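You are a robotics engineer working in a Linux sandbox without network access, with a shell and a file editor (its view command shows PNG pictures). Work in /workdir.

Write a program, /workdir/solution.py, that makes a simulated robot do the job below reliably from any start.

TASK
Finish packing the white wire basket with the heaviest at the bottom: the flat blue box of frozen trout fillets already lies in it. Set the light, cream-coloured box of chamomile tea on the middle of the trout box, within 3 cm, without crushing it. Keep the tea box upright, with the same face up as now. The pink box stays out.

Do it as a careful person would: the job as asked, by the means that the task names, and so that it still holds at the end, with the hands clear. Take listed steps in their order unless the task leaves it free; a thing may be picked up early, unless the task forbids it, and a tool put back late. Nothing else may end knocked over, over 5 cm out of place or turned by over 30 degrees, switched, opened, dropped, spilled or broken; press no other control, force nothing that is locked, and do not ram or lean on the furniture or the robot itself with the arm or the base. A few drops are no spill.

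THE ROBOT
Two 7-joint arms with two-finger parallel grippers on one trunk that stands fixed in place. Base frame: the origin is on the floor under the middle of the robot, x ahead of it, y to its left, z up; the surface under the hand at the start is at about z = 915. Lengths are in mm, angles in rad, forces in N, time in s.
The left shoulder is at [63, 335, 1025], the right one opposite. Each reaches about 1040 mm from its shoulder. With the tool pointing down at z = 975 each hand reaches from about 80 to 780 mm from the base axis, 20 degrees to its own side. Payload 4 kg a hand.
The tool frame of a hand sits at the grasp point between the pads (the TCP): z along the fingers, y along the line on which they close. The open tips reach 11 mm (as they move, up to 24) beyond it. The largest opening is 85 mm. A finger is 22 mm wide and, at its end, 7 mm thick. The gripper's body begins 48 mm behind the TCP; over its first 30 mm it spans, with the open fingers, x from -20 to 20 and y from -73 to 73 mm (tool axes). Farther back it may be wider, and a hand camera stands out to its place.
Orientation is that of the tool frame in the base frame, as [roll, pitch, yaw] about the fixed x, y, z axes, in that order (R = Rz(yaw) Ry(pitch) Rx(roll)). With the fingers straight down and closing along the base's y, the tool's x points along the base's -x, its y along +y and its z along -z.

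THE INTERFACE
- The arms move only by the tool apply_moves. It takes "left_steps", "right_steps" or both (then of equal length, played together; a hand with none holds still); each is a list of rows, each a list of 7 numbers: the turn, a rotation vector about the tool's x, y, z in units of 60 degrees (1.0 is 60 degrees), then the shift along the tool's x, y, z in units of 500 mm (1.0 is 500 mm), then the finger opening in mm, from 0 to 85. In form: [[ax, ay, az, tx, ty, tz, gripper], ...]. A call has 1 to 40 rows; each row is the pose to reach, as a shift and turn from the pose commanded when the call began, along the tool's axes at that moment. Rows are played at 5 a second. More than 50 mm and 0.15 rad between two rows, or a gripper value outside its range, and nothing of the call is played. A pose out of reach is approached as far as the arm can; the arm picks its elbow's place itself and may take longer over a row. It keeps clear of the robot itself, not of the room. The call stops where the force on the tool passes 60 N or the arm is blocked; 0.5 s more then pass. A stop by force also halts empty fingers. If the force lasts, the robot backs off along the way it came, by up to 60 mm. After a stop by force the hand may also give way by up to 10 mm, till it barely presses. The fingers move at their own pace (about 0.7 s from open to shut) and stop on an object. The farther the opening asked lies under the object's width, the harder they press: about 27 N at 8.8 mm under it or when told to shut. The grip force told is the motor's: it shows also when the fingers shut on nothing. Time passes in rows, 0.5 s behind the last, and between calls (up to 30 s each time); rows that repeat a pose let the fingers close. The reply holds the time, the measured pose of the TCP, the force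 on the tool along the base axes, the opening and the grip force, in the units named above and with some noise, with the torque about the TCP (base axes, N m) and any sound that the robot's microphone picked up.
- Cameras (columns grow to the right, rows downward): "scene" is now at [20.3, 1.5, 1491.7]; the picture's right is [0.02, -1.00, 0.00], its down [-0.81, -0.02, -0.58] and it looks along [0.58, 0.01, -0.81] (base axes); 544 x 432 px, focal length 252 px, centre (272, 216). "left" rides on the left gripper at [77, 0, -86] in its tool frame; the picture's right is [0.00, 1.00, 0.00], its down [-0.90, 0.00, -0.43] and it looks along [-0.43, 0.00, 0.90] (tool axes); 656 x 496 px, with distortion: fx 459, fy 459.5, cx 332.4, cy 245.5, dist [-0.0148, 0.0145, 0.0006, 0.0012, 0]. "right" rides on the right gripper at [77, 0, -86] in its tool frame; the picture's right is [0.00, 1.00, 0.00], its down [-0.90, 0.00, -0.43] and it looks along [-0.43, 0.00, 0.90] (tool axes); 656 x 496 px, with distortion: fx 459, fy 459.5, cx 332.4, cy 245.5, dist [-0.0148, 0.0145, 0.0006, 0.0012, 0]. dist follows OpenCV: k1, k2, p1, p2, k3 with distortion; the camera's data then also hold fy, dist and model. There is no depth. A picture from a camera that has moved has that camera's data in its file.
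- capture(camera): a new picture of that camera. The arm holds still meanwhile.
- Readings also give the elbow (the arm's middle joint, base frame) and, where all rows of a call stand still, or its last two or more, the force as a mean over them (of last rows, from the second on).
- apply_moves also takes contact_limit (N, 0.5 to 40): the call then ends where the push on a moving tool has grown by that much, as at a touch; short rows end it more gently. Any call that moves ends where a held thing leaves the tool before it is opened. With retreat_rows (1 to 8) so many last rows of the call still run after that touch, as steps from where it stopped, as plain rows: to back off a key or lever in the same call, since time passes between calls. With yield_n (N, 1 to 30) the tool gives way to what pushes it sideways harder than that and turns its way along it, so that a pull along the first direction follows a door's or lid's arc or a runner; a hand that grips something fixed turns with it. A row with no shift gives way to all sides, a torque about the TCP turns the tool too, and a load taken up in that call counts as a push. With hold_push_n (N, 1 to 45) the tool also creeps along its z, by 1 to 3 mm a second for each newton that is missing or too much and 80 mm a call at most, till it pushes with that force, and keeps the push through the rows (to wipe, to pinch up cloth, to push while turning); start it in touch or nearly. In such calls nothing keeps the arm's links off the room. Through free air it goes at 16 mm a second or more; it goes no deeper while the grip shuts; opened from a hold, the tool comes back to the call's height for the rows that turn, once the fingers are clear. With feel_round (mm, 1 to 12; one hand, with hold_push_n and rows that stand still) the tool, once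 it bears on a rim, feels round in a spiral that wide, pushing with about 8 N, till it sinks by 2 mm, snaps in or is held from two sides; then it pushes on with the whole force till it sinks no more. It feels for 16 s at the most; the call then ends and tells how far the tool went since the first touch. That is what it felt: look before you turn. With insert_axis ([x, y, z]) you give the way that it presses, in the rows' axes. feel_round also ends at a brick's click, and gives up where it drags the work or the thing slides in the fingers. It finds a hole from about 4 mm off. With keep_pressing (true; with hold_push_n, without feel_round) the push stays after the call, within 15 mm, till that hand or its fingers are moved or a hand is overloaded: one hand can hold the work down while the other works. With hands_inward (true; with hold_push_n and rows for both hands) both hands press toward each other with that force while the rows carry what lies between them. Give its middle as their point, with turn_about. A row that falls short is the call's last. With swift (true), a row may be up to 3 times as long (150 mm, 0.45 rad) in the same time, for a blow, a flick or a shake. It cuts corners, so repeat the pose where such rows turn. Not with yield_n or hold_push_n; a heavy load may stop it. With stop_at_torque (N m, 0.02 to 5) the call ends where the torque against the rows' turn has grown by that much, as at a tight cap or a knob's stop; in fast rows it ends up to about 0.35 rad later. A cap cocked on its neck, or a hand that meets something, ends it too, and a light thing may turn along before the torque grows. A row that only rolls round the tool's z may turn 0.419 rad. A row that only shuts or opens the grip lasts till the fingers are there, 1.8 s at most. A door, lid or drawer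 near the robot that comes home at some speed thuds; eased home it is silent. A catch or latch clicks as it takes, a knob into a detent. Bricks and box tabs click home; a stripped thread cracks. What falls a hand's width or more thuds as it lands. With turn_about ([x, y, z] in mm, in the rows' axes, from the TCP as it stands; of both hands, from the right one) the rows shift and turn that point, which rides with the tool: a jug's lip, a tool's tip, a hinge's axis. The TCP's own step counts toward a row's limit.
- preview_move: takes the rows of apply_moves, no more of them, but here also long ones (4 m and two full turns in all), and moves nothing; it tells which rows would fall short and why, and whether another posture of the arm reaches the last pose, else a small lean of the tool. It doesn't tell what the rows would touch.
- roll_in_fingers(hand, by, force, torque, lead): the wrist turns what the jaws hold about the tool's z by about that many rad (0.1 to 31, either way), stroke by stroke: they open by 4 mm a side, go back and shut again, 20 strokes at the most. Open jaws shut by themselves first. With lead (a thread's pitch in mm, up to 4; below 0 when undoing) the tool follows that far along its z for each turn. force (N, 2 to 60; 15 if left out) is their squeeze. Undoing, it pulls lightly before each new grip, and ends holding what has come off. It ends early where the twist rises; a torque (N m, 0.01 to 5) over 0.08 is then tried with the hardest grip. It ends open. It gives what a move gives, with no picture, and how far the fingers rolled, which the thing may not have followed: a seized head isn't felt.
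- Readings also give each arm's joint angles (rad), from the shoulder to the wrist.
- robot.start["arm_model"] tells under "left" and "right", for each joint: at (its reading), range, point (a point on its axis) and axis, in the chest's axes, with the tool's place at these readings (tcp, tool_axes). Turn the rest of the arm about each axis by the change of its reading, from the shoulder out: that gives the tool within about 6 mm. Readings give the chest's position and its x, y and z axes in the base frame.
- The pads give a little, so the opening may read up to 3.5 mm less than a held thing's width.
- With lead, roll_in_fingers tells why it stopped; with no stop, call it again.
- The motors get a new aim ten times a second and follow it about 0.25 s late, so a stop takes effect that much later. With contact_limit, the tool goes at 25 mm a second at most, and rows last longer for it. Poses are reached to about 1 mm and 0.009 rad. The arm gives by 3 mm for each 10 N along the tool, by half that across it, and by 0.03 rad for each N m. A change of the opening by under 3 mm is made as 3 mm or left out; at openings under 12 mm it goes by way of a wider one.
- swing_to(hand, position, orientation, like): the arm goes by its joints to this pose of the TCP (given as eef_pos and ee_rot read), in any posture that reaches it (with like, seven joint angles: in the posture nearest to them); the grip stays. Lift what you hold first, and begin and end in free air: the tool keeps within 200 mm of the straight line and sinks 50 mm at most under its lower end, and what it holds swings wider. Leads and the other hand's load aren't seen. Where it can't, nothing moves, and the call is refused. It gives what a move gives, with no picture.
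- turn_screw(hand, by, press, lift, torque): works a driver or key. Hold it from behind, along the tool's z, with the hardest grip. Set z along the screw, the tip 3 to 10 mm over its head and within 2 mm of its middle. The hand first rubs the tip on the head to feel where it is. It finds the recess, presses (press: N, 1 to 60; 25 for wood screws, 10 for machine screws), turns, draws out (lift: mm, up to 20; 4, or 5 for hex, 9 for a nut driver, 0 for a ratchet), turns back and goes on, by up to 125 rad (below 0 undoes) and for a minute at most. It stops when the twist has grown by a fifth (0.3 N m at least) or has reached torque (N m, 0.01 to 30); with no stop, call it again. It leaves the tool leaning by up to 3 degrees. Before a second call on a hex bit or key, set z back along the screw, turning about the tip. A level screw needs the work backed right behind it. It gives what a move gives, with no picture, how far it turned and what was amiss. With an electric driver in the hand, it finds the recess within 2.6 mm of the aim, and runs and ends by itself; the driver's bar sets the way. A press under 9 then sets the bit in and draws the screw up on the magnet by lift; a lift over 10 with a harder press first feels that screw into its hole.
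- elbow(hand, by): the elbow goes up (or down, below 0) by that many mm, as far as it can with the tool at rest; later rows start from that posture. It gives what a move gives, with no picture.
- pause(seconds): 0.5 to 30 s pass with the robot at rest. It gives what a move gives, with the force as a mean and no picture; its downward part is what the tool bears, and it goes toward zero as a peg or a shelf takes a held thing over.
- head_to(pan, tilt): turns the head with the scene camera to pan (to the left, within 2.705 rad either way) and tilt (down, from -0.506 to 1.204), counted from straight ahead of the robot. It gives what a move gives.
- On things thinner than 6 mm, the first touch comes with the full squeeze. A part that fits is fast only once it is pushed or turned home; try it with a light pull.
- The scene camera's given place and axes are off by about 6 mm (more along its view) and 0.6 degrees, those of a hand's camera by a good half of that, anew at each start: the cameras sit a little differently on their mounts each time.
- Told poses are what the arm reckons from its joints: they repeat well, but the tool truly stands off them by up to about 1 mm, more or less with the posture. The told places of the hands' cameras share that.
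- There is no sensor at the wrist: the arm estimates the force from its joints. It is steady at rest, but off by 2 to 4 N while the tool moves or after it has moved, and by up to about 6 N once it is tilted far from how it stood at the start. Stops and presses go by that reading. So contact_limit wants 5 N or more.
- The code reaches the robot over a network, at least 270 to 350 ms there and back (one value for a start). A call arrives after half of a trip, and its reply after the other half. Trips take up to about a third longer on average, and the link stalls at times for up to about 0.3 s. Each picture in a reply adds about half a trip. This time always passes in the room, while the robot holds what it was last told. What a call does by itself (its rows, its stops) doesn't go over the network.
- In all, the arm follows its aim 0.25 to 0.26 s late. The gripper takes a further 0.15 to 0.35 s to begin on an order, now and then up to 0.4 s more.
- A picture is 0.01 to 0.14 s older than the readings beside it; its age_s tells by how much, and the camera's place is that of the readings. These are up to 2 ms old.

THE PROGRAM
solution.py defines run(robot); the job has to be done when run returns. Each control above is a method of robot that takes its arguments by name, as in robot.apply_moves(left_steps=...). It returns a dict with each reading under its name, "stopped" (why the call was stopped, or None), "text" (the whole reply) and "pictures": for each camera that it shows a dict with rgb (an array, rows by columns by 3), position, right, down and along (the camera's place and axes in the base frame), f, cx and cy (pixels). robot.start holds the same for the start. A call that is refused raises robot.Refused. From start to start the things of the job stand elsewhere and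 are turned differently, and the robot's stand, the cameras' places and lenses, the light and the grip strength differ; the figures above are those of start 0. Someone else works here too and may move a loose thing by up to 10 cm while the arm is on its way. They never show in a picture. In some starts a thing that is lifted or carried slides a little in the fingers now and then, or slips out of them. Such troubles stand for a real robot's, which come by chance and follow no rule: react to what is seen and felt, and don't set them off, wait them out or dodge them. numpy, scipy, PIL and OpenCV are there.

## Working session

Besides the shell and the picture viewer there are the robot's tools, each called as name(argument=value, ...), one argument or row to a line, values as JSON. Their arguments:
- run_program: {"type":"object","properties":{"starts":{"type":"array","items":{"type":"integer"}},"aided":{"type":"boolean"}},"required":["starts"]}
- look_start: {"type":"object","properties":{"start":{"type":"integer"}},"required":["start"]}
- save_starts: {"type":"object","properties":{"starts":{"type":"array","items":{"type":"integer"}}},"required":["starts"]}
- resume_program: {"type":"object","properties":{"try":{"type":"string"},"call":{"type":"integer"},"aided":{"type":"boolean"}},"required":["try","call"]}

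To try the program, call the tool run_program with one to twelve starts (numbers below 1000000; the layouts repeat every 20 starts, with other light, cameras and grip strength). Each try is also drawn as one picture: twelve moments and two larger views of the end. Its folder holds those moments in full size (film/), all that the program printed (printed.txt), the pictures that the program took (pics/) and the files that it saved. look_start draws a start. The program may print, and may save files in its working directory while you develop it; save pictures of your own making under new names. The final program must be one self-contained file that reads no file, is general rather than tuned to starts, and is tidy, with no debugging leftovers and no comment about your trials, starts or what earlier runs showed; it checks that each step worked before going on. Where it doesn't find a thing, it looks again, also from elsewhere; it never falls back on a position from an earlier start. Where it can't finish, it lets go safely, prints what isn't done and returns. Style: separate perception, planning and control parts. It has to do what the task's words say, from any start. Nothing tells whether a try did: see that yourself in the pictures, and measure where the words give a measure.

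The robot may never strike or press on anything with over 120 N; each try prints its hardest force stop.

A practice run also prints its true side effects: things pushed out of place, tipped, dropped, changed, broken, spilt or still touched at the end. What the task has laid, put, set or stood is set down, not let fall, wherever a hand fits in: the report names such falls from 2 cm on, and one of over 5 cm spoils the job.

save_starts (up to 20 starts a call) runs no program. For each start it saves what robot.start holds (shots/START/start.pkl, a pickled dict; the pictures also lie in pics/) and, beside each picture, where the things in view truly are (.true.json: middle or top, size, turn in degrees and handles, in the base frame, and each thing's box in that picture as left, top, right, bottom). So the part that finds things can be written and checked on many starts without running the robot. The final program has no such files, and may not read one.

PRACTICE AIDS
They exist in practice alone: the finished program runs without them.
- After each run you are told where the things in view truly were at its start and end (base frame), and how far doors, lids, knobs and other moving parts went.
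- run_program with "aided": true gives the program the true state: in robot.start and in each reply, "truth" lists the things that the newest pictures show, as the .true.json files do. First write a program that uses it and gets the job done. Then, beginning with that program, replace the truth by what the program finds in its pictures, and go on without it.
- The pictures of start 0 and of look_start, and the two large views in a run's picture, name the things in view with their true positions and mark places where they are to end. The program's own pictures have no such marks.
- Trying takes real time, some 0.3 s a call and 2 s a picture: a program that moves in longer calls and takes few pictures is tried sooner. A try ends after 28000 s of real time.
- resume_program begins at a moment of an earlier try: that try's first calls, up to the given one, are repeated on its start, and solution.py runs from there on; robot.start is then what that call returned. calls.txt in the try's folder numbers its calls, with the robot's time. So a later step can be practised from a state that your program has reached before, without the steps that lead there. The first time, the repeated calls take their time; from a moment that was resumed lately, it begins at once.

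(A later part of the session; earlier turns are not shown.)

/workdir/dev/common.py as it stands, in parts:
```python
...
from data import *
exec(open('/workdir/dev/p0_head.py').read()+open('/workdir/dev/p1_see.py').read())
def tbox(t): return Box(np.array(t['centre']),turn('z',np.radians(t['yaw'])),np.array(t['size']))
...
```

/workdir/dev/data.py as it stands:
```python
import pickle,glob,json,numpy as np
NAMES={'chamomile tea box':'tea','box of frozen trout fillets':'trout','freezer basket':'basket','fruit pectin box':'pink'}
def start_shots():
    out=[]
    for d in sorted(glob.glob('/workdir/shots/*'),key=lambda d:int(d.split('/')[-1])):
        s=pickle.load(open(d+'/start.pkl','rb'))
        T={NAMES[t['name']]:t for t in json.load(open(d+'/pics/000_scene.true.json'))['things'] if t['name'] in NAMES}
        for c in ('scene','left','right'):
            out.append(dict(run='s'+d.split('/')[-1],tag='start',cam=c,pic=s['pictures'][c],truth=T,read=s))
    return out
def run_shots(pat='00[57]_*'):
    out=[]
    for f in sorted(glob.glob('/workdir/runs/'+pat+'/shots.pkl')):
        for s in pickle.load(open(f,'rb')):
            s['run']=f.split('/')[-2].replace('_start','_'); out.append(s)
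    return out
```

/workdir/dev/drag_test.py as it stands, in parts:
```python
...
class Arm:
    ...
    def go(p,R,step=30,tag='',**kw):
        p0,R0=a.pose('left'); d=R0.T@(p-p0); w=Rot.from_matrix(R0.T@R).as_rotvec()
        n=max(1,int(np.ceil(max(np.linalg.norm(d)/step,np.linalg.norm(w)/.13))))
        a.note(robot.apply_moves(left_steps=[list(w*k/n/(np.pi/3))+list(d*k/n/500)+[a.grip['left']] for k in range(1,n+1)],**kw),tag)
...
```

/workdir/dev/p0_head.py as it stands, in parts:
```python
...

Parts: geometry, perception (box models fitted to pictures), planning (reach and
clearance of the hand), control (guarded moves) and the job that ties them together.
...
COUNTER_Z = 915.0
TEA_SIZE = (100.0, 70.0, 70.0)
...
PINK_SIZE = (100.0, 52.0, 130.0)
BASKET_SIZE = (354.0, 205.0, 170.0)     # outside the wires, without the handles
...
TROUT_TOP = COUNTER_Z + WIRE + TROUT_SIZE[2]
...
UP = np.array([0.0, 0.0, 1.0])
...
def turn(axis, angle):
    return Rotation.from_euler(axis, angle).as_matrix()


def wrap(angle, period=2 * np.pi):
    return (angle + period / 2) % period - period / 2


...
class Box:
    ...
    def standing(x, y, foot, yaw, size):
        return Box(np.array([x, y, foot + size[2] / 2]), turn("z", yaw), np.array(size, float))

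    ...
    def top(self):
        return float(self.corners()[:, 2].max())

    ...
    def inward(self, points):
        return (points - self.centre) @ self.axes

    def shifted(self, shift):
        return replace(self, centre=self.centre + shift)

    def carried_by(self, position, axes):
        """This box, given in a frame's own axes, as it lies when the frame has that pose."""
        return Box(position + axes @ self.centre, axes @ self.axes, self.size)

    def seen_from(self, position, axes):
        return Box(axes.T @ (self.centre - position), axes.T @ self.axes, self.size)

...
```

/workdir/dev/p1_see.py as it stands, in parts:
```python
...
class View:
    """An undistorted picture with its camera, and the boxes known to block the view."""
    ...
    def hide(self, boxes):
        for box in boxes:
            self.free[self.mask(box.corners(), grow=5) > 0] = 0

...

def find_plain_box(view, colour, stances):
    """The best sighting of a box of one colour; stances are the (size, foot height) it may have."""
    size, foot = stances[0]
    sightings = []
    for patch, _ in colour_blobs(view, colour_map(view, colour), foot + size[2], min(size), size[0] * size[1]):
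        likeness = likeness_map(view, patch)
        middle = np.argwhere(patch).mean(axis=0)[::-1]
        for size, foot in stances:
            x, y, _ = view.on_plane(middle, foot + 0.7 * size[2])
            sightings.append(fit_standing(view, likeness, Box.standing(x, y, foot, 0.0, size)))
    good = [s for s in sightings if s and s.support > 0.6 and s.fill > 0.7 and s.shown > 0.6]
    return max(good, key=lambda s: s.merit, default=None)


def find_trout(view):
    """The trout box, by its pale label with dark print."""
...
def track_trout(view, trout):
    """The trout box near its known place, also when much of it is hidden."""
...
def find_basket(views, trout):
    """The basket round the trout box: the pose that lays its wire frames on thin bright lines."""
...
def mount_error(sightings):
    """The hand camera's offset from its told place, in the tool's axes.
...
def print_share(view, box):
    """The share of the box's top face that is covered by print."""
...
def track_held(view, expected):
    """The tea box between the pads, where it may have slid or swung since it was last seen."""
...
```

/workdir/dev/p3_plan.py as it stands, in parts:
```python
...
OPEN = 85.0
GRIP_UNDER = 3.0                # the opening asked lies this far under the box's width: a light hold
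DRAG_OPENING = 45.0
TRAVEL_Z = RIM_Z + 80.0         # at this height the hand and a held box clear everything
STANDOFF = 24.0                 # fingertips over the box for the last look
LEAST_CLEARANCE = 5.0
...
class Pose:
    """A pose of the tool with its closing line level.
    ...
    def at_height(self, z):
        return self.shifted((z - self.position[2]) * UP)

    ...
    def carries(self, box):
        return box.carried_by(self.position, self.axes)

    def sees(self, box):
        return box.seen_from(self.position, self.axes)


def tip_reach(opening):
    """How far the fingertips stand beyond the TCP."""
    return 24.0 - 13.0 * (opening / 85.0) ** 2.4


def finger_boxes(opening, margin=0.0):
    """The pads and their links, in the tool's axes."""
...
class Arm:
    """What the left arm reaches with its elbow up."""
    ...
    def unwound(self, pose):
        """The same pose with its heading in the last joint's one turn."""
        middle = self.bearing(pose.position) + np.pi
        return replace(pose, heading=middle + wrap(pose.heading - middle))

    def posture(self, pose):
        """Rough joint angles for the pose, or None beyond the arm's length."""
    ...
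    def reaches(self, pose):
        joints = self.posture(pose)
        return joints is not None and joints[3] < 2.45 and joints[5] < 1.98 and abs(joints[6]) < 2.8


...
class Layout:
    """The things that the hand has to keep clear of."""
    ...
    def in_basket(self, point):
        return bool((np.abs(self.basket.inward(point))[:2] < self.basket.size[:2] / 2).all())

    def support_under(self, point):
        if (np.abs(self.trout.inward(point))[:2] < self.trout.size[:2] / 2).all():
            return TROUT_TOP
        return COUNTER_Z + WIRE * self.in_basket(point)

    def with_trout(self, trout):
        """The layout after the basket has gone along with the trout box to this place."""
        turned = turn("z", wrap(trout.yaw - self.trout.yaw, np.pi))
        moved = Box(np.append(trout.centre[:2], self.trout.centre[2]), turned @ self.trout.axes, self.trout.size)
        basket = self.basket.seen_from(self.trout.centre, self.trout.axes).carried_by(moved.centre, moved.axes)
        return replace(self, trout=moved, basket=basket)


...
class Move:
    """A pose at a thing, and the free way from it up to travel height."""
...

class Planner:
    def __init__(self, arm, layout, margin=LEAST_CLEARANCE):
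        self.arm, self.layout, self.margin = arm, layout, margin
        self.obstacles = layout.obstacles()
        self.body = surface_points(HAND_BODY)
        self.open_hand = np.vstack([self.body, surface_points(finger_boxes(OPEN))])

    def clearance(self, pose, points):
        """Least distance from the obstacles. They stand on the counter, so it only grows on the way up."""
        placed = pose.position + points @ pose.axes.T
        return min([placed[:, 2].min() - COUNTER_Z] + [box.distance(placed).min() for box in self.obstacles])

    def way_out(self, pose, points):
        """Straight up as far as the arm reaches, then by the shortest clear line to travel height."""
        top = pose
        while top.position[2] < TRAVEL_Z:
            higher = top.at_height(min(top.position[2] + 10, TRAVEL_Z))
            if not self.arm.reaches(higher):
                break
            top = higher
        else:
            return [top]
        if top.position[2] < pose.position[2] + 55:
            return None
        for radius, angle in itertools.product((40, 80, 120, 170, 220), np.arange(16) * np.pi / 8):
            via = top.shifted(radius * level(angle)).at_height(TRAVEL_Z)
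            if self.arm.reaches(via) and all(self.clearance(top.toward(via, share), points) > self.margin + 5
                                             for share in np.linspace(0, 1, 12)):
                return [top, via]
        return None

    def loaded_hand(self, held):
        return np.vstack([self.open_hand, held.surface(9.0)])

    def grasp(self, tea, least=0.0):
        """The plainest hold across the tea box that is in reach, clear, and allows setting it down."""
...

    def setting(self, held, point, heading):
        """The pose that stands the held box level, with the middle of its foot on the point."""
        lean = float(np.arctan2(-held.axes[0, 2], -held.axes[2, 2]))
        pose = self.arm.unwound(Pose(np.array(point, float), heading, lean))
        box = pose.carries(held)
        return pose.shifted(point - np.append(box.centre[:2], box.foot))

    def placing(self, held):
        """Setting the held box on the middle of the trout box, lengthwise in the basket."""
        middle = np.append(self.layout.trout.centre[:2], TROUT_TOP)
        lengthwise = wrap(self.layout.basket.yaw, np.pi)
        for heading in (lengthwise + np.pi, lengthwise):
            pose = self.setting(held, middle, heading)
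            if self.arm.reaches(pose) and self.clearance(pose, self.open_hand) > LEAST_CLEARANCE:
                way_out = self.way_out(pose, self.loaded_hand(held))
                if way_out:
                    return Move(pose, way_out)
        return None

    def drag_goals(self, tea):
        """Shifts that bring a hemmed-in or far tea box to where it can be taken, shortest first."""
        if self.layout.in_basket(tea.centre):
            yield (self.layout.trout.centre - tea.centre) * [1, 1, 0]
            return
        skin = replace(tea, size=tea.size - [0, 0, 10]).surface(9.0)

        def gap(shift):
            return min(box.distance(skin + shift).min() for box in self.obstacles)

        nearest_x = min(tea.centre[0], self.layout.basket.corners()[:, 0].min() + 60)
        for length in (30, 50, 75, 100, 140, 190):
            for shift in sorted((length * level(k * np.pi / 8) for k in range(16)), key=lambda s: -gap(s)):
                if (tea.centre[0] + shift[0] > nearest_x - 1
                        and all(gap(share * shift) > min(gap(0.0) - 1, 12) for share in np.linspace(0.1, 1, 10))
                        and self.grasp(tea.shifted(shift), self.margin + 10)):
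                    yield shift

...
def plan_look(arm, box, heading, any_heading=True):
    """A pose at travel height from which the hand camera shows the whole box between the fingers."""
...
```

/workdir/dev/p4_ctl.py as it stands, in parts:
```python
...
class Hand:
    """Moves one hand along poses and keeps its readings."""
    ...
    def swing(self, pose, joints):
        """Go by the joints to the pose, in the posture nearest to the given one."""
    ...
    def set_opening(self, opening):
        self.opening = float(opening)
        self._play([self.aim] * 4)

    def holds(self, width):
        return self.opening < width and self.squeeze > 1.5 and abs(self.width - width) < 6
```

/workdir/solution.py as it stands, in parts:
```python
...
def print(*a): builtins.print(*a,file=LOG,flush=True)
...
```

```bash
cd /workdir; python3 - <<'E'
s=open('dev/p1_see.py').read()
s=s.replace('''def find_plain_box(view, colour, stances):
    """The best sighting of a box of one colour; stances are the (size, foot height) it may have."""''','''def find_plain_box(view, colour, stances, plausible=lambda box: True):
    """The best sighting of a box of one colour; stances are the (size, foot height) it may have."""''')
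s=s.replace("s.support > 0.6 and s.fill > 0.7 and s.shown > 0.6]","s.support > 0.6 and s.fill > 0.7 and s.shown > 0.6 and plausible(s.box)]")
open('dev/p1_see.py','w').write(s)
s=open('dev/p3_plan.py').read()
s=s.replace("pose.position[2] + 55","pose.position[2] + 60")
s=s.replace('''    def setting(self, held, point, heading):
        """The pose that stands the held box level, with the middle of its foot on the point."""
        lean = float(np.arctan2(-held.axes[0, 2], -held.axes[2, 2]))
        pose = self.arm.unwound(Pose(np.array(point, float), heading, lean))
        box = pose.carries(held)
        return pose.shifted(point - np.append(box.centre[:2], box.foot))

''','')
s=s.replace("pose = self.setting(held, middle, heading)","pose = self.arm.unwound(plan_setting(held, middle, heading))")
s=s.replace('''class Planner:
''','''def plan_setting(held, point, heading):
    """The pose that stands the held box level, with the middle of its foot on the point."""
    pose = Pose(np.array(point, float), heading, float(np.arctan2(held.axes[0, 2], -held.axes[2, 2])))
    box = pose.carries(held)
    return pose.shifted(point - np.append(box.centre[:2], box.foot))


class Planner:
''')
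open('dev/p3_plan.py','w').write(s)
E
cat > dev/p5_job.py <<'E'

# ---------------------------------------------------------------- the job

READY = Pose(np.array([330.0, 230.0, 1210.0]), 0.5)
ASIDE = Pose(np.array([330.0, 440.0, 1200.0]), 1.2)
RIGHT_PARK = Pose(np.array([250.0, -560.0, 1200.0]), -2.0)
RIGHT_PARK_JOINTS = [-0.9, 0.0, 0.0, 1.4, 0.0, 1.75, 2.0]
HEAD_POSES = [(0.0, 1.0), (-0.35, 0.95), (0.35, 0.95), (0.0, 0.8)]
SEARCH_SPOTS = [(x, y) for x, ys in ((300, (-260, -60, 140, 340)), (480, (340, 140, -60, -220))) for y in ys]
TEA_STANCES = [(TEA_SIZE, COUNTER_Z), (TEA_SIZE, TROUT_TOP), (TEA_SIZE[::-1], COUNTER_Z), (TEA_SIZE[::-1], TROUT_TOP)]
CENTRED = 15.0          # the tea box counts as on the middle within this distance
LEAST_DEPTH = 3.0       # a box whose top has slid down to this near the TCP is taken anew
ATTEMPTS = 12


class Unfinished(Exception):
    """The job cannot be completed; the message tells what is in the way."""


def level_distance(one, other):
    return float(np.linalg.norm((one.centre - other.centre)[:2]))


def yaw_between(one, other):
    return wrap(other.yaw - one.yaw, np.pi)


class Job:
    def __init__(self, robot):
        self.robot = robot
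        self.hand = Hand(robot, "left")
        self.arm = Arm(robot.start)
        self.mount = np.zeros(3)            # the hand camera's offset, in the tool's axes
        self.scene_offset = np.zeros(3)     # brings the scene camera in line with the hand camera
        self.head = None
        self.margin = LEAST_CLEARANCE
        self.layout = None
        self.tea = None                     # where the tea box was last seen standing
        self.held = None                    # the tea box in the tool's axes, while it is held

    @property
    def planner(self):
        return Planner(self.arm, self.layout, self.margin)

    def carry_out(self):
        self.clear_view()
        self.find_layout()
        for _ in range(ATTEMPTS):
            self.find_tea()
            if self.tea_is_placed():
                self.travel(READY)
                return
            if self.pick():
                self.place()
        raise Unfinished("the attempts are used up")

    # -- looking

    def hand_view(self, hide_fingers=True):
        picture = self.robot.capture(camera="left")["pictures"]["left"]
        view = View(picture, offset=self.hand.axes @ self.mount)
        if hide_fingers:
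            view.hide(self.fingers())
        return view

    def fingers(self):
        return [self.in_room(box) for box in finger_boxes(self.hand.width, margin=3.0)]

    def in_room(self, box):
        return box.carried_by(self.hand.position, self.hand.axes)

    def scene_views(self):
        """One picture after another from the head, each from another head pose."""
        for head in HEAD_POSES:
            if head != self.head:
                self.robot.head_to(pan=head[0], tilt=head[1])
                self.head = head
            yield View(self.robot.capture(camera="scene")["pictures"]["scene"], offset=self.scene_offset)

    def search_views(self):
        """One picture after another from the hand, each over another part of the counter."""
        for x, y in SEARCH_SPOTS:
            pose = plan_look(self.arm, Box.standing(x, y, COUNTER_Z, 0.0, TEA_SIZE), self.hand.aim.heading)
            if pose:
                self.travel(pose)
                yield self.hand_view()

    def all_views(self):
        yield from self.scene_views()
        self.travel(ASIDE)
        yield from self.scene_views()
        yield from self.search_views()

    def look_at(self, box, heading, any_heading=True):
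        pose = plan_look(self.arm, box, heading, any_heading)
        if pose is None:
            return None
        self.travel(pose)
        return self.hand_view()

    def find_layout(self):
        """Find the trout box, the basket and the pink box, and true up both cameras on the trout box."""
        for view in self.all_views():
            rough = find_trout(view)
            if rough and self.measure_layout(rough.box):
                return
        raise Unfinished("the trout box in its basket was not found")

    def measure_layout(self, rough):
        looks = []
        for heading in wrap(rough.yaw, np.pi) + np.array([0.2, np.pi]):
            view = self.look_at(rough, heading, any_heading=False)
            sighting = view and find_trout(view)
            if not sighting:
                return False
            looks.append((view, self.hand.axes, sighting.box))
        error = mount_error([(axes, box) for _, axes, box in looks])
        if np.linalg.norm(error[:2]) > 13:
            return False
        self.mount = self.mount + error
        for view, axes, _ in looks:
            view.origin = view.origin + axes @ error
        trout = looks[-1][2].shifted(looks[-1][1] @ error)
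        views = [view for view, _, _ in looks]
        scene = next(self.scene_views())
        seen = find_trout(scene)
        if seen and level_distance(seen.box, trout) < 40:
            shift = (trout.centre - seen.box.centre) * [1, 1, 0]
            self.scene_offset, scene.origin = self.scene_offset + shift, scene.origin + shift
            views.append(scene)
        basket = find_basket(views, trout)
        if basket is None:
            return False
        self.layout = Layout(trout, basket)
        self.note_pink(scene, 5.0)
        return True

    def note_pink(self, view, doubt):
        sighting = find_plain_box(view, "pink", [(PINK_SIZE, COUNTER_Z)])
        if sighting:
            self.layout = replace(self.layout, pink=replace(sighting.box, size=sighting.box.size + 2 * doubt))

    def note_trout(self, sighting, least):
        """Take over a sighting of the trout box if it lies at least so far off. Tells whether it did."""
        trout = self.layout.trout
        moved = bool(sighting) and (level_distance(sighting.box, trout) > least
                                    or abs(yaw_between(sighting.box, trout)) > 0.06)
        if moved:
            self.layout = self.layout.with_trout(sighting.box)
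        return moved

    def tea_in(self, view):
        def supported(box):
            return abs(box.foot - self.layout.support_under(box.centre)) < 12

        sighting = find_plain_box(view, "cream", TEA_STANCES, supported)
        return sighting and sighting.box

    def find_tea(self):
        """Find the tea box from afar, then measure it with the hand camera from above."""
        for view in self.all_views():
            self.note_trout(find_trout(view), 8.0)
            self.note_pink(view, 5.0)
            rough = self.tea_in(view) or self.tea
            self.tea = None
            if rough and self.measure_tea(rough):
                return
        raise Unfinished("the tea box was not found standing on the counter or on the trout box")

    def measure_tea(self, rough):
        move = self.planner.grasp(rough) if rough.size[0] == TEA_SIZE[0] else None
        view = self.look_at(rough, move.pose.heading if move else self.hand.aim.heading)
        self.tea = view and self.tea_in(view)
        if not self.tea:
            return False
        if self.tea.size[2] != TEA_SIZE[2] or print_share(view, self.tea) > 0.02:
            raise Unfinished("the tea box has fallen over")
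        self.note_pink(view, 1.0)
        if self.layout.in_basket(self.tea.centre):
            view.hide([self.tea])
            self.note_trout(find_trout(view), 0.0)
        return True

    def tea_is_placed(self):
        return abs(self.tea.foot - TROUT_TOP) < 10 and level_distance(self.tea, self.layout.trout) < CENTRED

    def check_hold(self):
        """Feel and look whether the box is still held, and how it lies in the fingers. Returns the view, or None."""
        if not self.hand.holds(TEA_SIZE[1]):
            self.held = None
            return None
        view = self.hand_view(hide_fingers=False)
        sighting = track_held(view, self.in_room(self.held))
        if sighting:
            self.held = sighting.box.seen_from(self.hand.position, self.hand.axes)
        return view

    def held_well(self):
        """Whether the pads still lie well within the box's side."""
        along, _, height = self.held.inward(np.zeros(3))
        return abs(along) < self.held.size[0] / 2 - 14 and height < self.held.size[2] / 2 - LEAST_DEPTH

    # -- moving

    def clear_view(self):
        """Raise both hands, park the right one and bring the left arm into its working posture."""
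        right = Hand(self.robot, "right")
        for hand, pose, joints in ((right, RIGHT_PARK, RIGHT_PARK_JOINTS), (self.hand, READY, self.arm.posture(READY))):
            if hand.position[2] < pose.position[2] - 15:
                hand.move([hand.aim.at_height(pose.position[2])])
            if not hand.swing(pose, joints):
                hand.move([pose])

    def travel(self, pose):
        """Go to a pose at travel height. Tells whether it got there without losing the box."""
        if self.hand.move([pose], step=22.0 if self.held else 35.0):
            return True
        if self.held and not self.hand.holds(TEA_SIZE[1]):
            return False
        if self.hand.reading["stopped"]:
            self.rise()
        if not (self.hand.swing(pose, self.arm.posture(pose)) or self.hand.move([pose], step=10.0, contact=10.0)):
            raise Unfinished("the arm cannot get to where it has to go")
        return True

    def descend(self, waypoints, step=10.0, contact=7.0):
        """Go down under guard; a stop that does not come again at the same place was no obstacle."""
        for waypoint in waypoints:
            stopped_at = None
            while not self.hand.move([waypoint], step=step, contact=contact):
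                if self.held and not self.hand.holds(TEA_SIZE[1]):
                    return False
                if stopped_at is not None and np.linalg.norm(self.hand.position - stopped_at) < 4:
                    return False
                stopped_at = self.hand.position
        return True

    def rise(self):
        """Back up to travel height by a clear way."""
        pose = self.hand.aim
        if pose.position[2] > TRAVEL_Z - 3:
            return True
        planner = self.layout and self.planner
        way = planner and planner.way_out(pose, planner.loaded_hand(self.held) if self.held else planner.open_hand, 0)
        return self.hand.move(way or [pose.at_height(TRAVEL_Z)], step=20.0)

    def let_go(self):
        self.held = None
        self.hand.set_opening(OPEN)
        if self.hand.width < OPEN - 5:
            self.hand.set_opening(OPEN)
        self.rise()

    def come_down(self, move, height):
        """From travel height to so high over the move's pose."""
        if not self.travel(move.way_out[-1]):
            return False
        return self.descend(move.way_out[-2::-1] + [move.pose.shifted(height * UP)])

    def blocked(self):
        """After a touch where none was planned: back off and keep a wider berth."""
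        self.margin = min(self.margin + 4, 17)
        self.let_go()
        return False

    # -- the steps

    def pick(self):
        """Take the tea box and lift it to travel height. Tells whether it is held well there."""
        move = self.planner.grasp(self.tea)
        if move is None:
            self.slide_free()
            return False
        height = self.tea.top + STANDOFF + tip_reach(OPEN) - move.pose.position[2]
        if not self.come_down(move, height):
            return self.blocked()
        pose = self.line_up(move.pose, height)
        if pose is None:
            self.rise()
            return False
        if not self.descend([pose], step=5.0, contact=6.0):
            return self.blocked()
        if not self.grip():
            self.let_go()
            return False
        if self.hand.move([pose.shifted(20 * UP)], step=7.0):
            self.rise()
        if not self.check_hold():
            self.let_go()
            return False
        if not self.held_well():
            self.put_back()
            return False
        return True

    def line_up(self, pose, height):
        """Follow the box from just above till two looks agree. Returns the pose to take it in, or None."""
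        for _ in range(3):
            seen = self.tea_in(self.hand_view())
            if not seen or seen.size[2] != self.tea.size[2]:
                return None
            shift, turned = level_distance(seen, self.tea), yaw_between(self.tea, seen)
            position = seen.centre + turn("z", turned) @ (pose.position - self.tea.centre)
            pose = replace(pose, position=position, heading=pose.heading + turned)
            self.tea, planner = seen, self.planner
            if shift > 12 or abs(turned) > 0.2 or planner.clearance(pose, planner.open_hand) < self.margin - 3:
                return None
            if shift > 1.5 or abs(turned) > 0.02:
                self.hand.move([pose.shifted(height * UP)], step=5.0)
            if shift < 4 and abs(turned) < 0.04:
                return pose
        return None

    def grip(self):
        """Close lightly on the box. Tells whether it lies well between the pads."""
        self.hand.set_opening(TEA_SIZE[1] - GRIP_UNDER)
        if self.hand.squeeze < 3:
            self.hand.set_opening(self.hand.opening - 3)
        self.held = self.hand.aim.sees(self.tea)
        return bool(self.check_hold()) and self.held_well()

    def slide_free(self):
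        """Slide a hemmed-in or far tea box along by a light touch on its top."""
        drag = self.planner.drag(self.tea)
        if drag is None:
            raise Unfinished("the hand finds no room to take the tea box")
        start, end = drag
        self.hand.set_opening(DRAG_OPENING)
        if self.come_down(start, 12.0) and not self.hand.move([start.pose.shifted(-8 * UP)], step=1.2, contact=5.0):
            z = self.hand.aim.position[2] - 1.0
            if abs(z - start.pose.position[2]) < 7:
                self.hand.move([start.pose.at_height(z), end.pose.at_height(z)], step=4.0, contact=14.0)
        self.hand.move([self.hand.aim.shifted(25 * UP)], step=8.0)
        self.rise()
        self.let_go()

    def place(self):
        """Carry the box over the trout box, set it down there and let go."""
        for _ in range(4):
            move = self.planner.placing(self.held)
            if move is None:
                break
            self.travel(move.way_out[-1])
            view = self.check_hold()
            if not view:
                return self.let_go()
            if self.trout_has_moved(view):
                continue
            middle = np.append(self.layout.trout.centre[:2], TROUT_TOP)
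            if self.set_down(move, middle) or not self.held:
                return self.let_go()
            self.rise()
        return self.put_back()

    def trout_has_moved(self, view):
        view.hide([self.in_room(self.held), *self.fingers()])
        sighting = track_trout(view, self.layout.trout)
        if sighting:
            return self.note_trout(sighting, 5.0)
        return self.note_trout(next(filter(None, map(find_trout, self.scene_views())), None), 8.0)

    def set_down(self, move, point):
        """Lower the held box till its foot rests on the point. Tells whether it does."""
        heading = move.pose.heading
        self.come_down(replace(move, pose=plan_setting(self.held, point, heading)), 22.0)
        touches = 0
        for _ in range(5):
            if not self.check_hold():
                return False
            gap = self.in_room(self.held).foot - point[2]
            if gap > 35:
                return False
            if gap < (2, 4, 10)[touches]:
                return True
            goal = plan_setting(self.held, point, heading)
            if gap > 12 and not self.hand.move([goal.shifted(7 * UP)], step=3.0, contact=6.0):
                continue
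            if not self.hand.move([goal.shifted(-5 * UP)], step=1.2, contact=5.0):
                touches = min(touches + 1, 2)
        return False

    def put_back(self):
        """Set the held box down where it was taken from."""
        self.rise()
        point = np.append(self.tea.centre[:2], self.layout.support_under(self.tea.centre))
        move = self.planner.setting(self.held, point, self.tea.yaw)
        if move is None or not self.set_down(move, point) and self.held:
            self.hand.move([self.hand.aim.at_height(COUNTER_Z)], step=3.0, contact=6.0)
        self.let_go()

    def withdraw(self):
        """Leave nothing held and the hand clear."""
        try:
            if self.held:
                self.put_back()
            else:
                self.let_go()
        except (Unfinished, self.robot.Refused) as trouble:
            print(f"The hand could not be cleared: {trouble}.")


def run(robot):
    job = Job(robot)
    try:
        job.carry_out()
        print("Done: the tea box stands on the middle of the trout box.")
    except (Unfinished, robot.Refused) as trouble:
        job.withdraw()
        print(f"Not done: the tea box does not stand on the middle of the trout box, as {trouble}.")
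E
python3 - <<'E'
s=open('/workdir/dev/p3_plan.py').read()
s=s.replace("def way_out(self, pose, points):","def way_out(self, pose, points, least_rise=60):").replace("pose.position[2] + 60:","pose.position[2] + least_rise:")
a=s.index("    def placing(self, held):"); b=s.index("    def drag_goals")
s=s[:a]+'''    def setting(self, held, point, yaw):
        """Setting the held box on the point with its length along the yaw, one way round or the other."""
        for heading in wrap(yaw, np.pi) + np.array([np.pi, 0.0]):
            pose = self.arm.unwound(plan_setting(held, point, heading))
            if self.arm.reaches(pose) and self.clearance(pose, self.open_hand) > LEAST_CLEARANCE - 2:
                way_out = self.way_out(pose, self.loaded_hand(held))
                if way_out:
                    return Move(pose, way_out)
        return None

    def placing(self, held):
        """Setting the held box on the middle of the trout box, lengthwise in the basket."""
        return self.setting(held, np.append(self.layout.trout.centre[:2], TROUT_TOP), self.layout.basket.yaw)

'''+s[b:]
open('/workdir/dev/p3_plan.py','w').write(s)
E
cat > dev/hooks.py <<'E'


# ---- dev hooks
import pickle as _pk, sys as _sys, time as _time
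_LOG=open('log.txt','w'); _SHOTS=[]; _T={}
_N={'chamomile tea box':'tea','box of frozen trout fillets':'trout','freezer basket':'basket','fruit pectin box':'pink'}
def _log(*a): print(*a,file=_LOG,flush=True)
def _where():
    f=_sys._getframe(2); n=[]
    while f:
        if isinstance(f.f_locals.get('self'),Job) and f.f_code.co_name!='carry_out': n.append(f.f_code.co_name)
        f=f.f_back
    return '/'.join(n[::-1])
class _Spy:
    def __init__(s,r): s._r=r; s.start=r.start; s.Refused=r.Refused; s.last=r.start
    def __getattr__(s,name):
        def call(**k):
            w=_where(); r=getattr(s._r,name)(**k)
            for t in r.get('truth',[]):
                if t['name'] in _N: _T[_N[t['name']]]=t
            tt=_T.get('tea'); tt='| tea %s %s %s'%(tt['centre'],tt['yaw'],tt['tilt']) if tt else ''
            if name=='capture':
                c=k['camera']; _SHOTS.append(dict(tag=w,cam=c,pic=r['pictures'][c],truth=dict(_T),mount=_JOB[0].mount.copy(),read={a:b for a,b in s.last.items() if a not in('pictures','truth')}))
                _log('   cap#%d'%(len(_SHOTS)-1),c,w,tt)
            else:
                s.last=r; extra=[l[:110] for l in r['text'].split('\n') if 'reach' in l or 'sound' in l or 'hear' in l]
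                _log(r['time_s'],name[:5],w,r['left_eef_pos'],'Fz',r['left_ft_force'][2],'w',r['left_grip_width'],r['left_grip_force'],(r['stopped'] or '').split(';')[0][-45:],tt,*extra)
            return r
        return call
_JOB=[]
def _fmt(b): return None if not b else '%s yaw %.1f tilt %.1f h %d'%(np.round(b.centre,1).tolist(),np.degrees(b.yaw),np.degrees(b.tilt),b.size[2])
def _wrap(name,show):
    f=getattr(Job,name)
    def g(self,*a,**k):
        r=f(self,*a,**k); _log('      >',name,show(self,r)); return r
    setattr(Job,name,g)
_i=Job.__init__
def _init(s,r): _i(s,r); _JOB.append(s)
Job.__init__=_init
_wrap('tea_in',lambda s,r:_fmt(r))
_wrap('check_hold',lambda s,r:(bool(r),s.held and np.round(s.held.centre,1).tolist(),s.held and _fmt(s.in_room(s.held))))
_wrap('measure_layout',lambda s,r:(r,s.mount.round(1),s.scene_offset.round(1),*((_fmt(s.layout.trout),_fmt(s.layout.basket),_fmt(s.layout.pink)) if r else ())))
_run=run
def run(robot):
    t=_time.process_time()
    try: _run(_Spy(robot))
    finally: _pk.dump(_SHOTS,open('shots.pkl','wb')); _log('cpu',_time.process_time()-t)
E
cat > dev/build.sh <<'E'
#!/bin/bash
# build.sh [extra files appended]: no argument gives the final program
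cd /workdir/dev; cat p0_head.py p1_see.py p3_plan.py p4_ctl.py p5_job.py "$@" > ../solution.py; cat p0_head.py p1_see.py p3_plan.py p4_ctl.py p5_job.py > core.py; python3 -m py_compile ../solution.py
E
chmod +x dev/build.sh; dev/build.sh hooks.py; cat > dev/t_plan.py <<'E'
import sys,time,pickle,json; sys.path.insert(0,'/workdir/dev')
from core import *
from data import *
def tbox(t): return Box(np.array(t['centre']),turn('z',np.radians(t['yaw'])),np.array(t['size']))
S=[s for s in start_shots() if s['cam']=='scene']
arm=Arm(S[0]['read']); print(arm.posture(READY),arm.posture(ASIDE))
p=Pose(np.array([400.,0,1000]),1.0,0.26); b=Box.standing(400,0,915,1.0,TEA_SIZE); print(plan_setting(p.sees(b),np.array([400,0,915.]),1.0))
for s in S[:20]:
    T=s['truth']; bk=tbox(T['basket']); L=Layout(tbox(T['trout']),Box.standing(*bk.centre[:2],915,0,BASKET_SIZE),tbox(T['pink']))
    P=Planner(arm,L); t0=time.time(); tea=tbox(T['tea']); m=P.grasp(tea)
    print(s['run'],m and (tea.inward(m.pose.position).round().tolist(),round(m.pose.heading,1),m.pose.lean,len(m.way_out),round(P.clearance(m.pose,P.open_hand))),round(time.time()-t0,2),end=' | ')
E
python3 dev/t_plan.py
```

```text
[np.float64(0.37240860128059744), np.float64(-0.04486796590189113), 0.0, np.float64(1.3767751593168915), 0.0, np.float64(1.8096854601747927), np.float64(2.2691840523091957)] [np.float64(-0.376949744411265), np.float64(-0.048993899408591335), 0.0, np.float64(1.4132439918354094), 0.0, np.float64(1.7773425611629752), np.float64(2.3185423980010578)]
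Pose(position=array([ 413.42327421,   20.90551095, 1013.60863716]), heading=1.0, lean=-0.26)
s0 ([0.0, 0.0, 11.0], 1.7, 0, 1, 35) 0.0 | s1 ([0.0, 0.0, 11.0], 3.9, 0, 1, 35) 0.0 | s2 ([0.0, 0.0, 11.0], 3.9, 0, 2, 26) 0.02 | s3 ([0.0, 0.0, 11.0], 3.7, 0, 1, 35) 0.0 | s4 ([0.0, 0.0, 11.0], 1.9, 0, 1, 35) 0.0 | s5 ([0.0, 0.0, 11.0], 4.6, 0, 1, 35) 0.0 | s6 ([0.0, 0.0, 11.0], 3.6, 0, 2, 35) 0.02 | s7 ([0.0, 0.0, 11.0], 3.6, 0, 1, 35) 0.0 | s8 ([0.0, 0.0, 11.0], 3.2, 0, 1, 10) 0.02 | s9 ([0.0, 0.0, 11.0], 3.9, 0, 1, 35) 0.0 | s10 ([0.0, 0.0, 11.0], 4.6, 0, 2, 35) 0.02 | s11 ([-24.0, -0.0, 11.0], 2.9, 0, 1, 12) 0.05 | s12 ([0.0, 0.0, 11.0], 3.8, 0, 2, 33) 0.02 | s13 ([0.0, 0.0, 11.0], 2.7, 0, 1, 35) 0.0 | s14 ([0.0, 0.0, 11.0], 3.2, 0, 1, 27) 0.0 | s15 ([0.0, 0.0, 11.0], 4.4, 0, 1, 19) 0.0 | s16 ([0.0, 0.0, 11.0], 1.7, 0, 1, 35) 0.0 | s17 ([0.0, 0.0, 11.0], 2.3, 0, 1, 19) 0.0 | s18 ([0.0, 0.0, 11.0], 4.6, 0, 1, 19) 0.0 | s19 ([0.0, 0.0, 11.0], 1.9, 0, 1, 16) 0.0 | 
```

```bash
cd /workdir; ls; ls dev; wc -l dev/p*.py dev/hooks.py; cat dev/build.sh; cat dev/p0_head.py
```

```text
__pycache__
dev
pics
runs
shots
solution.py
start0
tools_tab.py
aided0.py
aided1.py
build.sh
common.py
core.py
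data.py
drag_test.py
hooks.py
mont.py
p0_head.py
p1_see.py
p2_hand.py
p3_plan.py
p4_ctl.py
p5_job.py
t2.py
t3.py
t_plan.py
t_see.py
  106 dev/p0_head.py
  374 dev/p1_see.py
   14 dev/p2_hand.py
  274 dev/p3_plan.py
   97 dev/p4_ctl.py
  409 dev/p5_job.py
   47 dev/hooks.py
 1321 total
#!/bin/bash
# build.sh [extra files appended]: no argument gives the final program
cd /workdir/dev; cat p0_head.py p1_see.py p3_plan.py p4_ctl.py p5_job.py "$@" > ../solution.py; cat p0_head.py p1_see.py p3_plan.py p4_ctl.py p5_job.py > core.py; python3 -m py_compile ../solution.py
"""Set the chamomile tea box on the middle of the trout box in the wire basket.

Parts: geometry, perception (box models fitted to pictures), planning (reach and
clearance of the hand), control (guarded moves) and the job that ties them together.
Lengths are in mm, angles in rad, forces in N.
"""
import itertools
from dataclasses import dataclass, replace

import cv2
import numpy as np
from scipy.spatial.transform import Rotation

COUNTER_Z = 915.0
TEA_SIZE = (100.0, 70.0, 70.0)
TROUT_SIZE = (150.0, 190.0, 40.0)
PINK_SIZE = (100.0, 52.0, 130.0)
BASKET_SIZE = (354.0, 205.0, 170.0)     # outside the wires, without the handles
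BASKET_HANDLE = (24.0, 110.0)           # how far a handle stands out from each end, and its width
BASKET_FRAMES = (25.0, 167.0)           # heights of the two wire frames that run round it
WIRE = 6.0
TROUT_TOP = COUNTER_Z + WIRE + TROUT_SIZE[2]
RIM_Z = COUNTER_Z + BASKET_SIZE[2]
WORK_AREA = ((120.0, 720.0), (-560.0, 520.0))
UP = np.array([0.0, 0.0, 1.0])


# ---------------------------------------------------------------- geometry

def turn(axis, angle):
    return Rotation.from_euler(axis, angle).as_matrix()


def wrap(angle, period=2 * np.pi):
    return (angle + period / 2) % period - period / 2


def level(angle):
    """The level unit vector at this angle from the base's x."""
    return np.array([np.cos(angle), np.sin(angle), 0.0])


CORNER_SIGNS = np.array(list(itertools.product((-1.0, 1.0), repeat=3)))


@dataclass(frozen=True)
class Box:
    centre: np.ndarray
    axes: np.ndarray
    size: np.ndarray

    @staticmethod
    def standing(x, y, foot, yaw, size):
        return Box(np.array([x, y, foot + size[2] / 2]), turn("z", yaw), np.array(size, float))

    @staticmethod
    def spanning(low, high):
        low, high = np.array(low, float), np.array(high, float)
        return Box((low + high) / 2, np.eye(3), high - low)

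    @property
    def yaw(self):
        return float(np.arctan2(self.axes[1, 0], self.axes[0, 0]))

    @property
    def tilt(self):
        return float(np.arccos(np.clip(self.axes[2, 2], -1, 1)))

    @property
    def top(self):
        return float(self.corners()[:, 2].max())

    @property
    def foot(self):
        return float(self.corners()[:, 2].min())

    def corners(self):
        return self.outward(CORNER_SIGNS * self.size / 2)

    def outward(self, points):
        """Points in the box's own axes, given in the frame that the box lies in."""
        return points @ self.axes.T + self.centre

    def inward(self, points):
        return (points - self.centre) @ self.axes

    def shifted(self, shift):
        return replace(self, centre=self.centre + shift)

    def carried_by(self, position, axes):
        """This box, given in a frame's own axes, as it lies when the frame has that pose."""
        return Box(position + axes @ self.centre, axes @ self.axes, self.size)

    def seen_from(self, position, axes):
        return Box(axes.T @ (self.centre - position), axes.T @ self.axes, self.size)

    def distance(self, points):
        """Signed distance of the points from the surface, below 0 inside."""
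        over = np.abs(self.inward(points)) - self.size / 2
        return np.linalg.norm(np.maximum(over, 0), axis=-1) + np.minimum(over.max(axis=-1), 0)

    def surface(self, spacing):
        ticks = [np.linspace(-s / 2, s / 2, int(np.ceil(s / spacing)) + 1) for s in self.size]
        grid = np.stack(np.meshgrid(*ticks), axis=-1).reshape(-1, 3)
        return self.outward(grid[np.isclose(np.abs(grid), self.size / 2).any(axis=1)])
```

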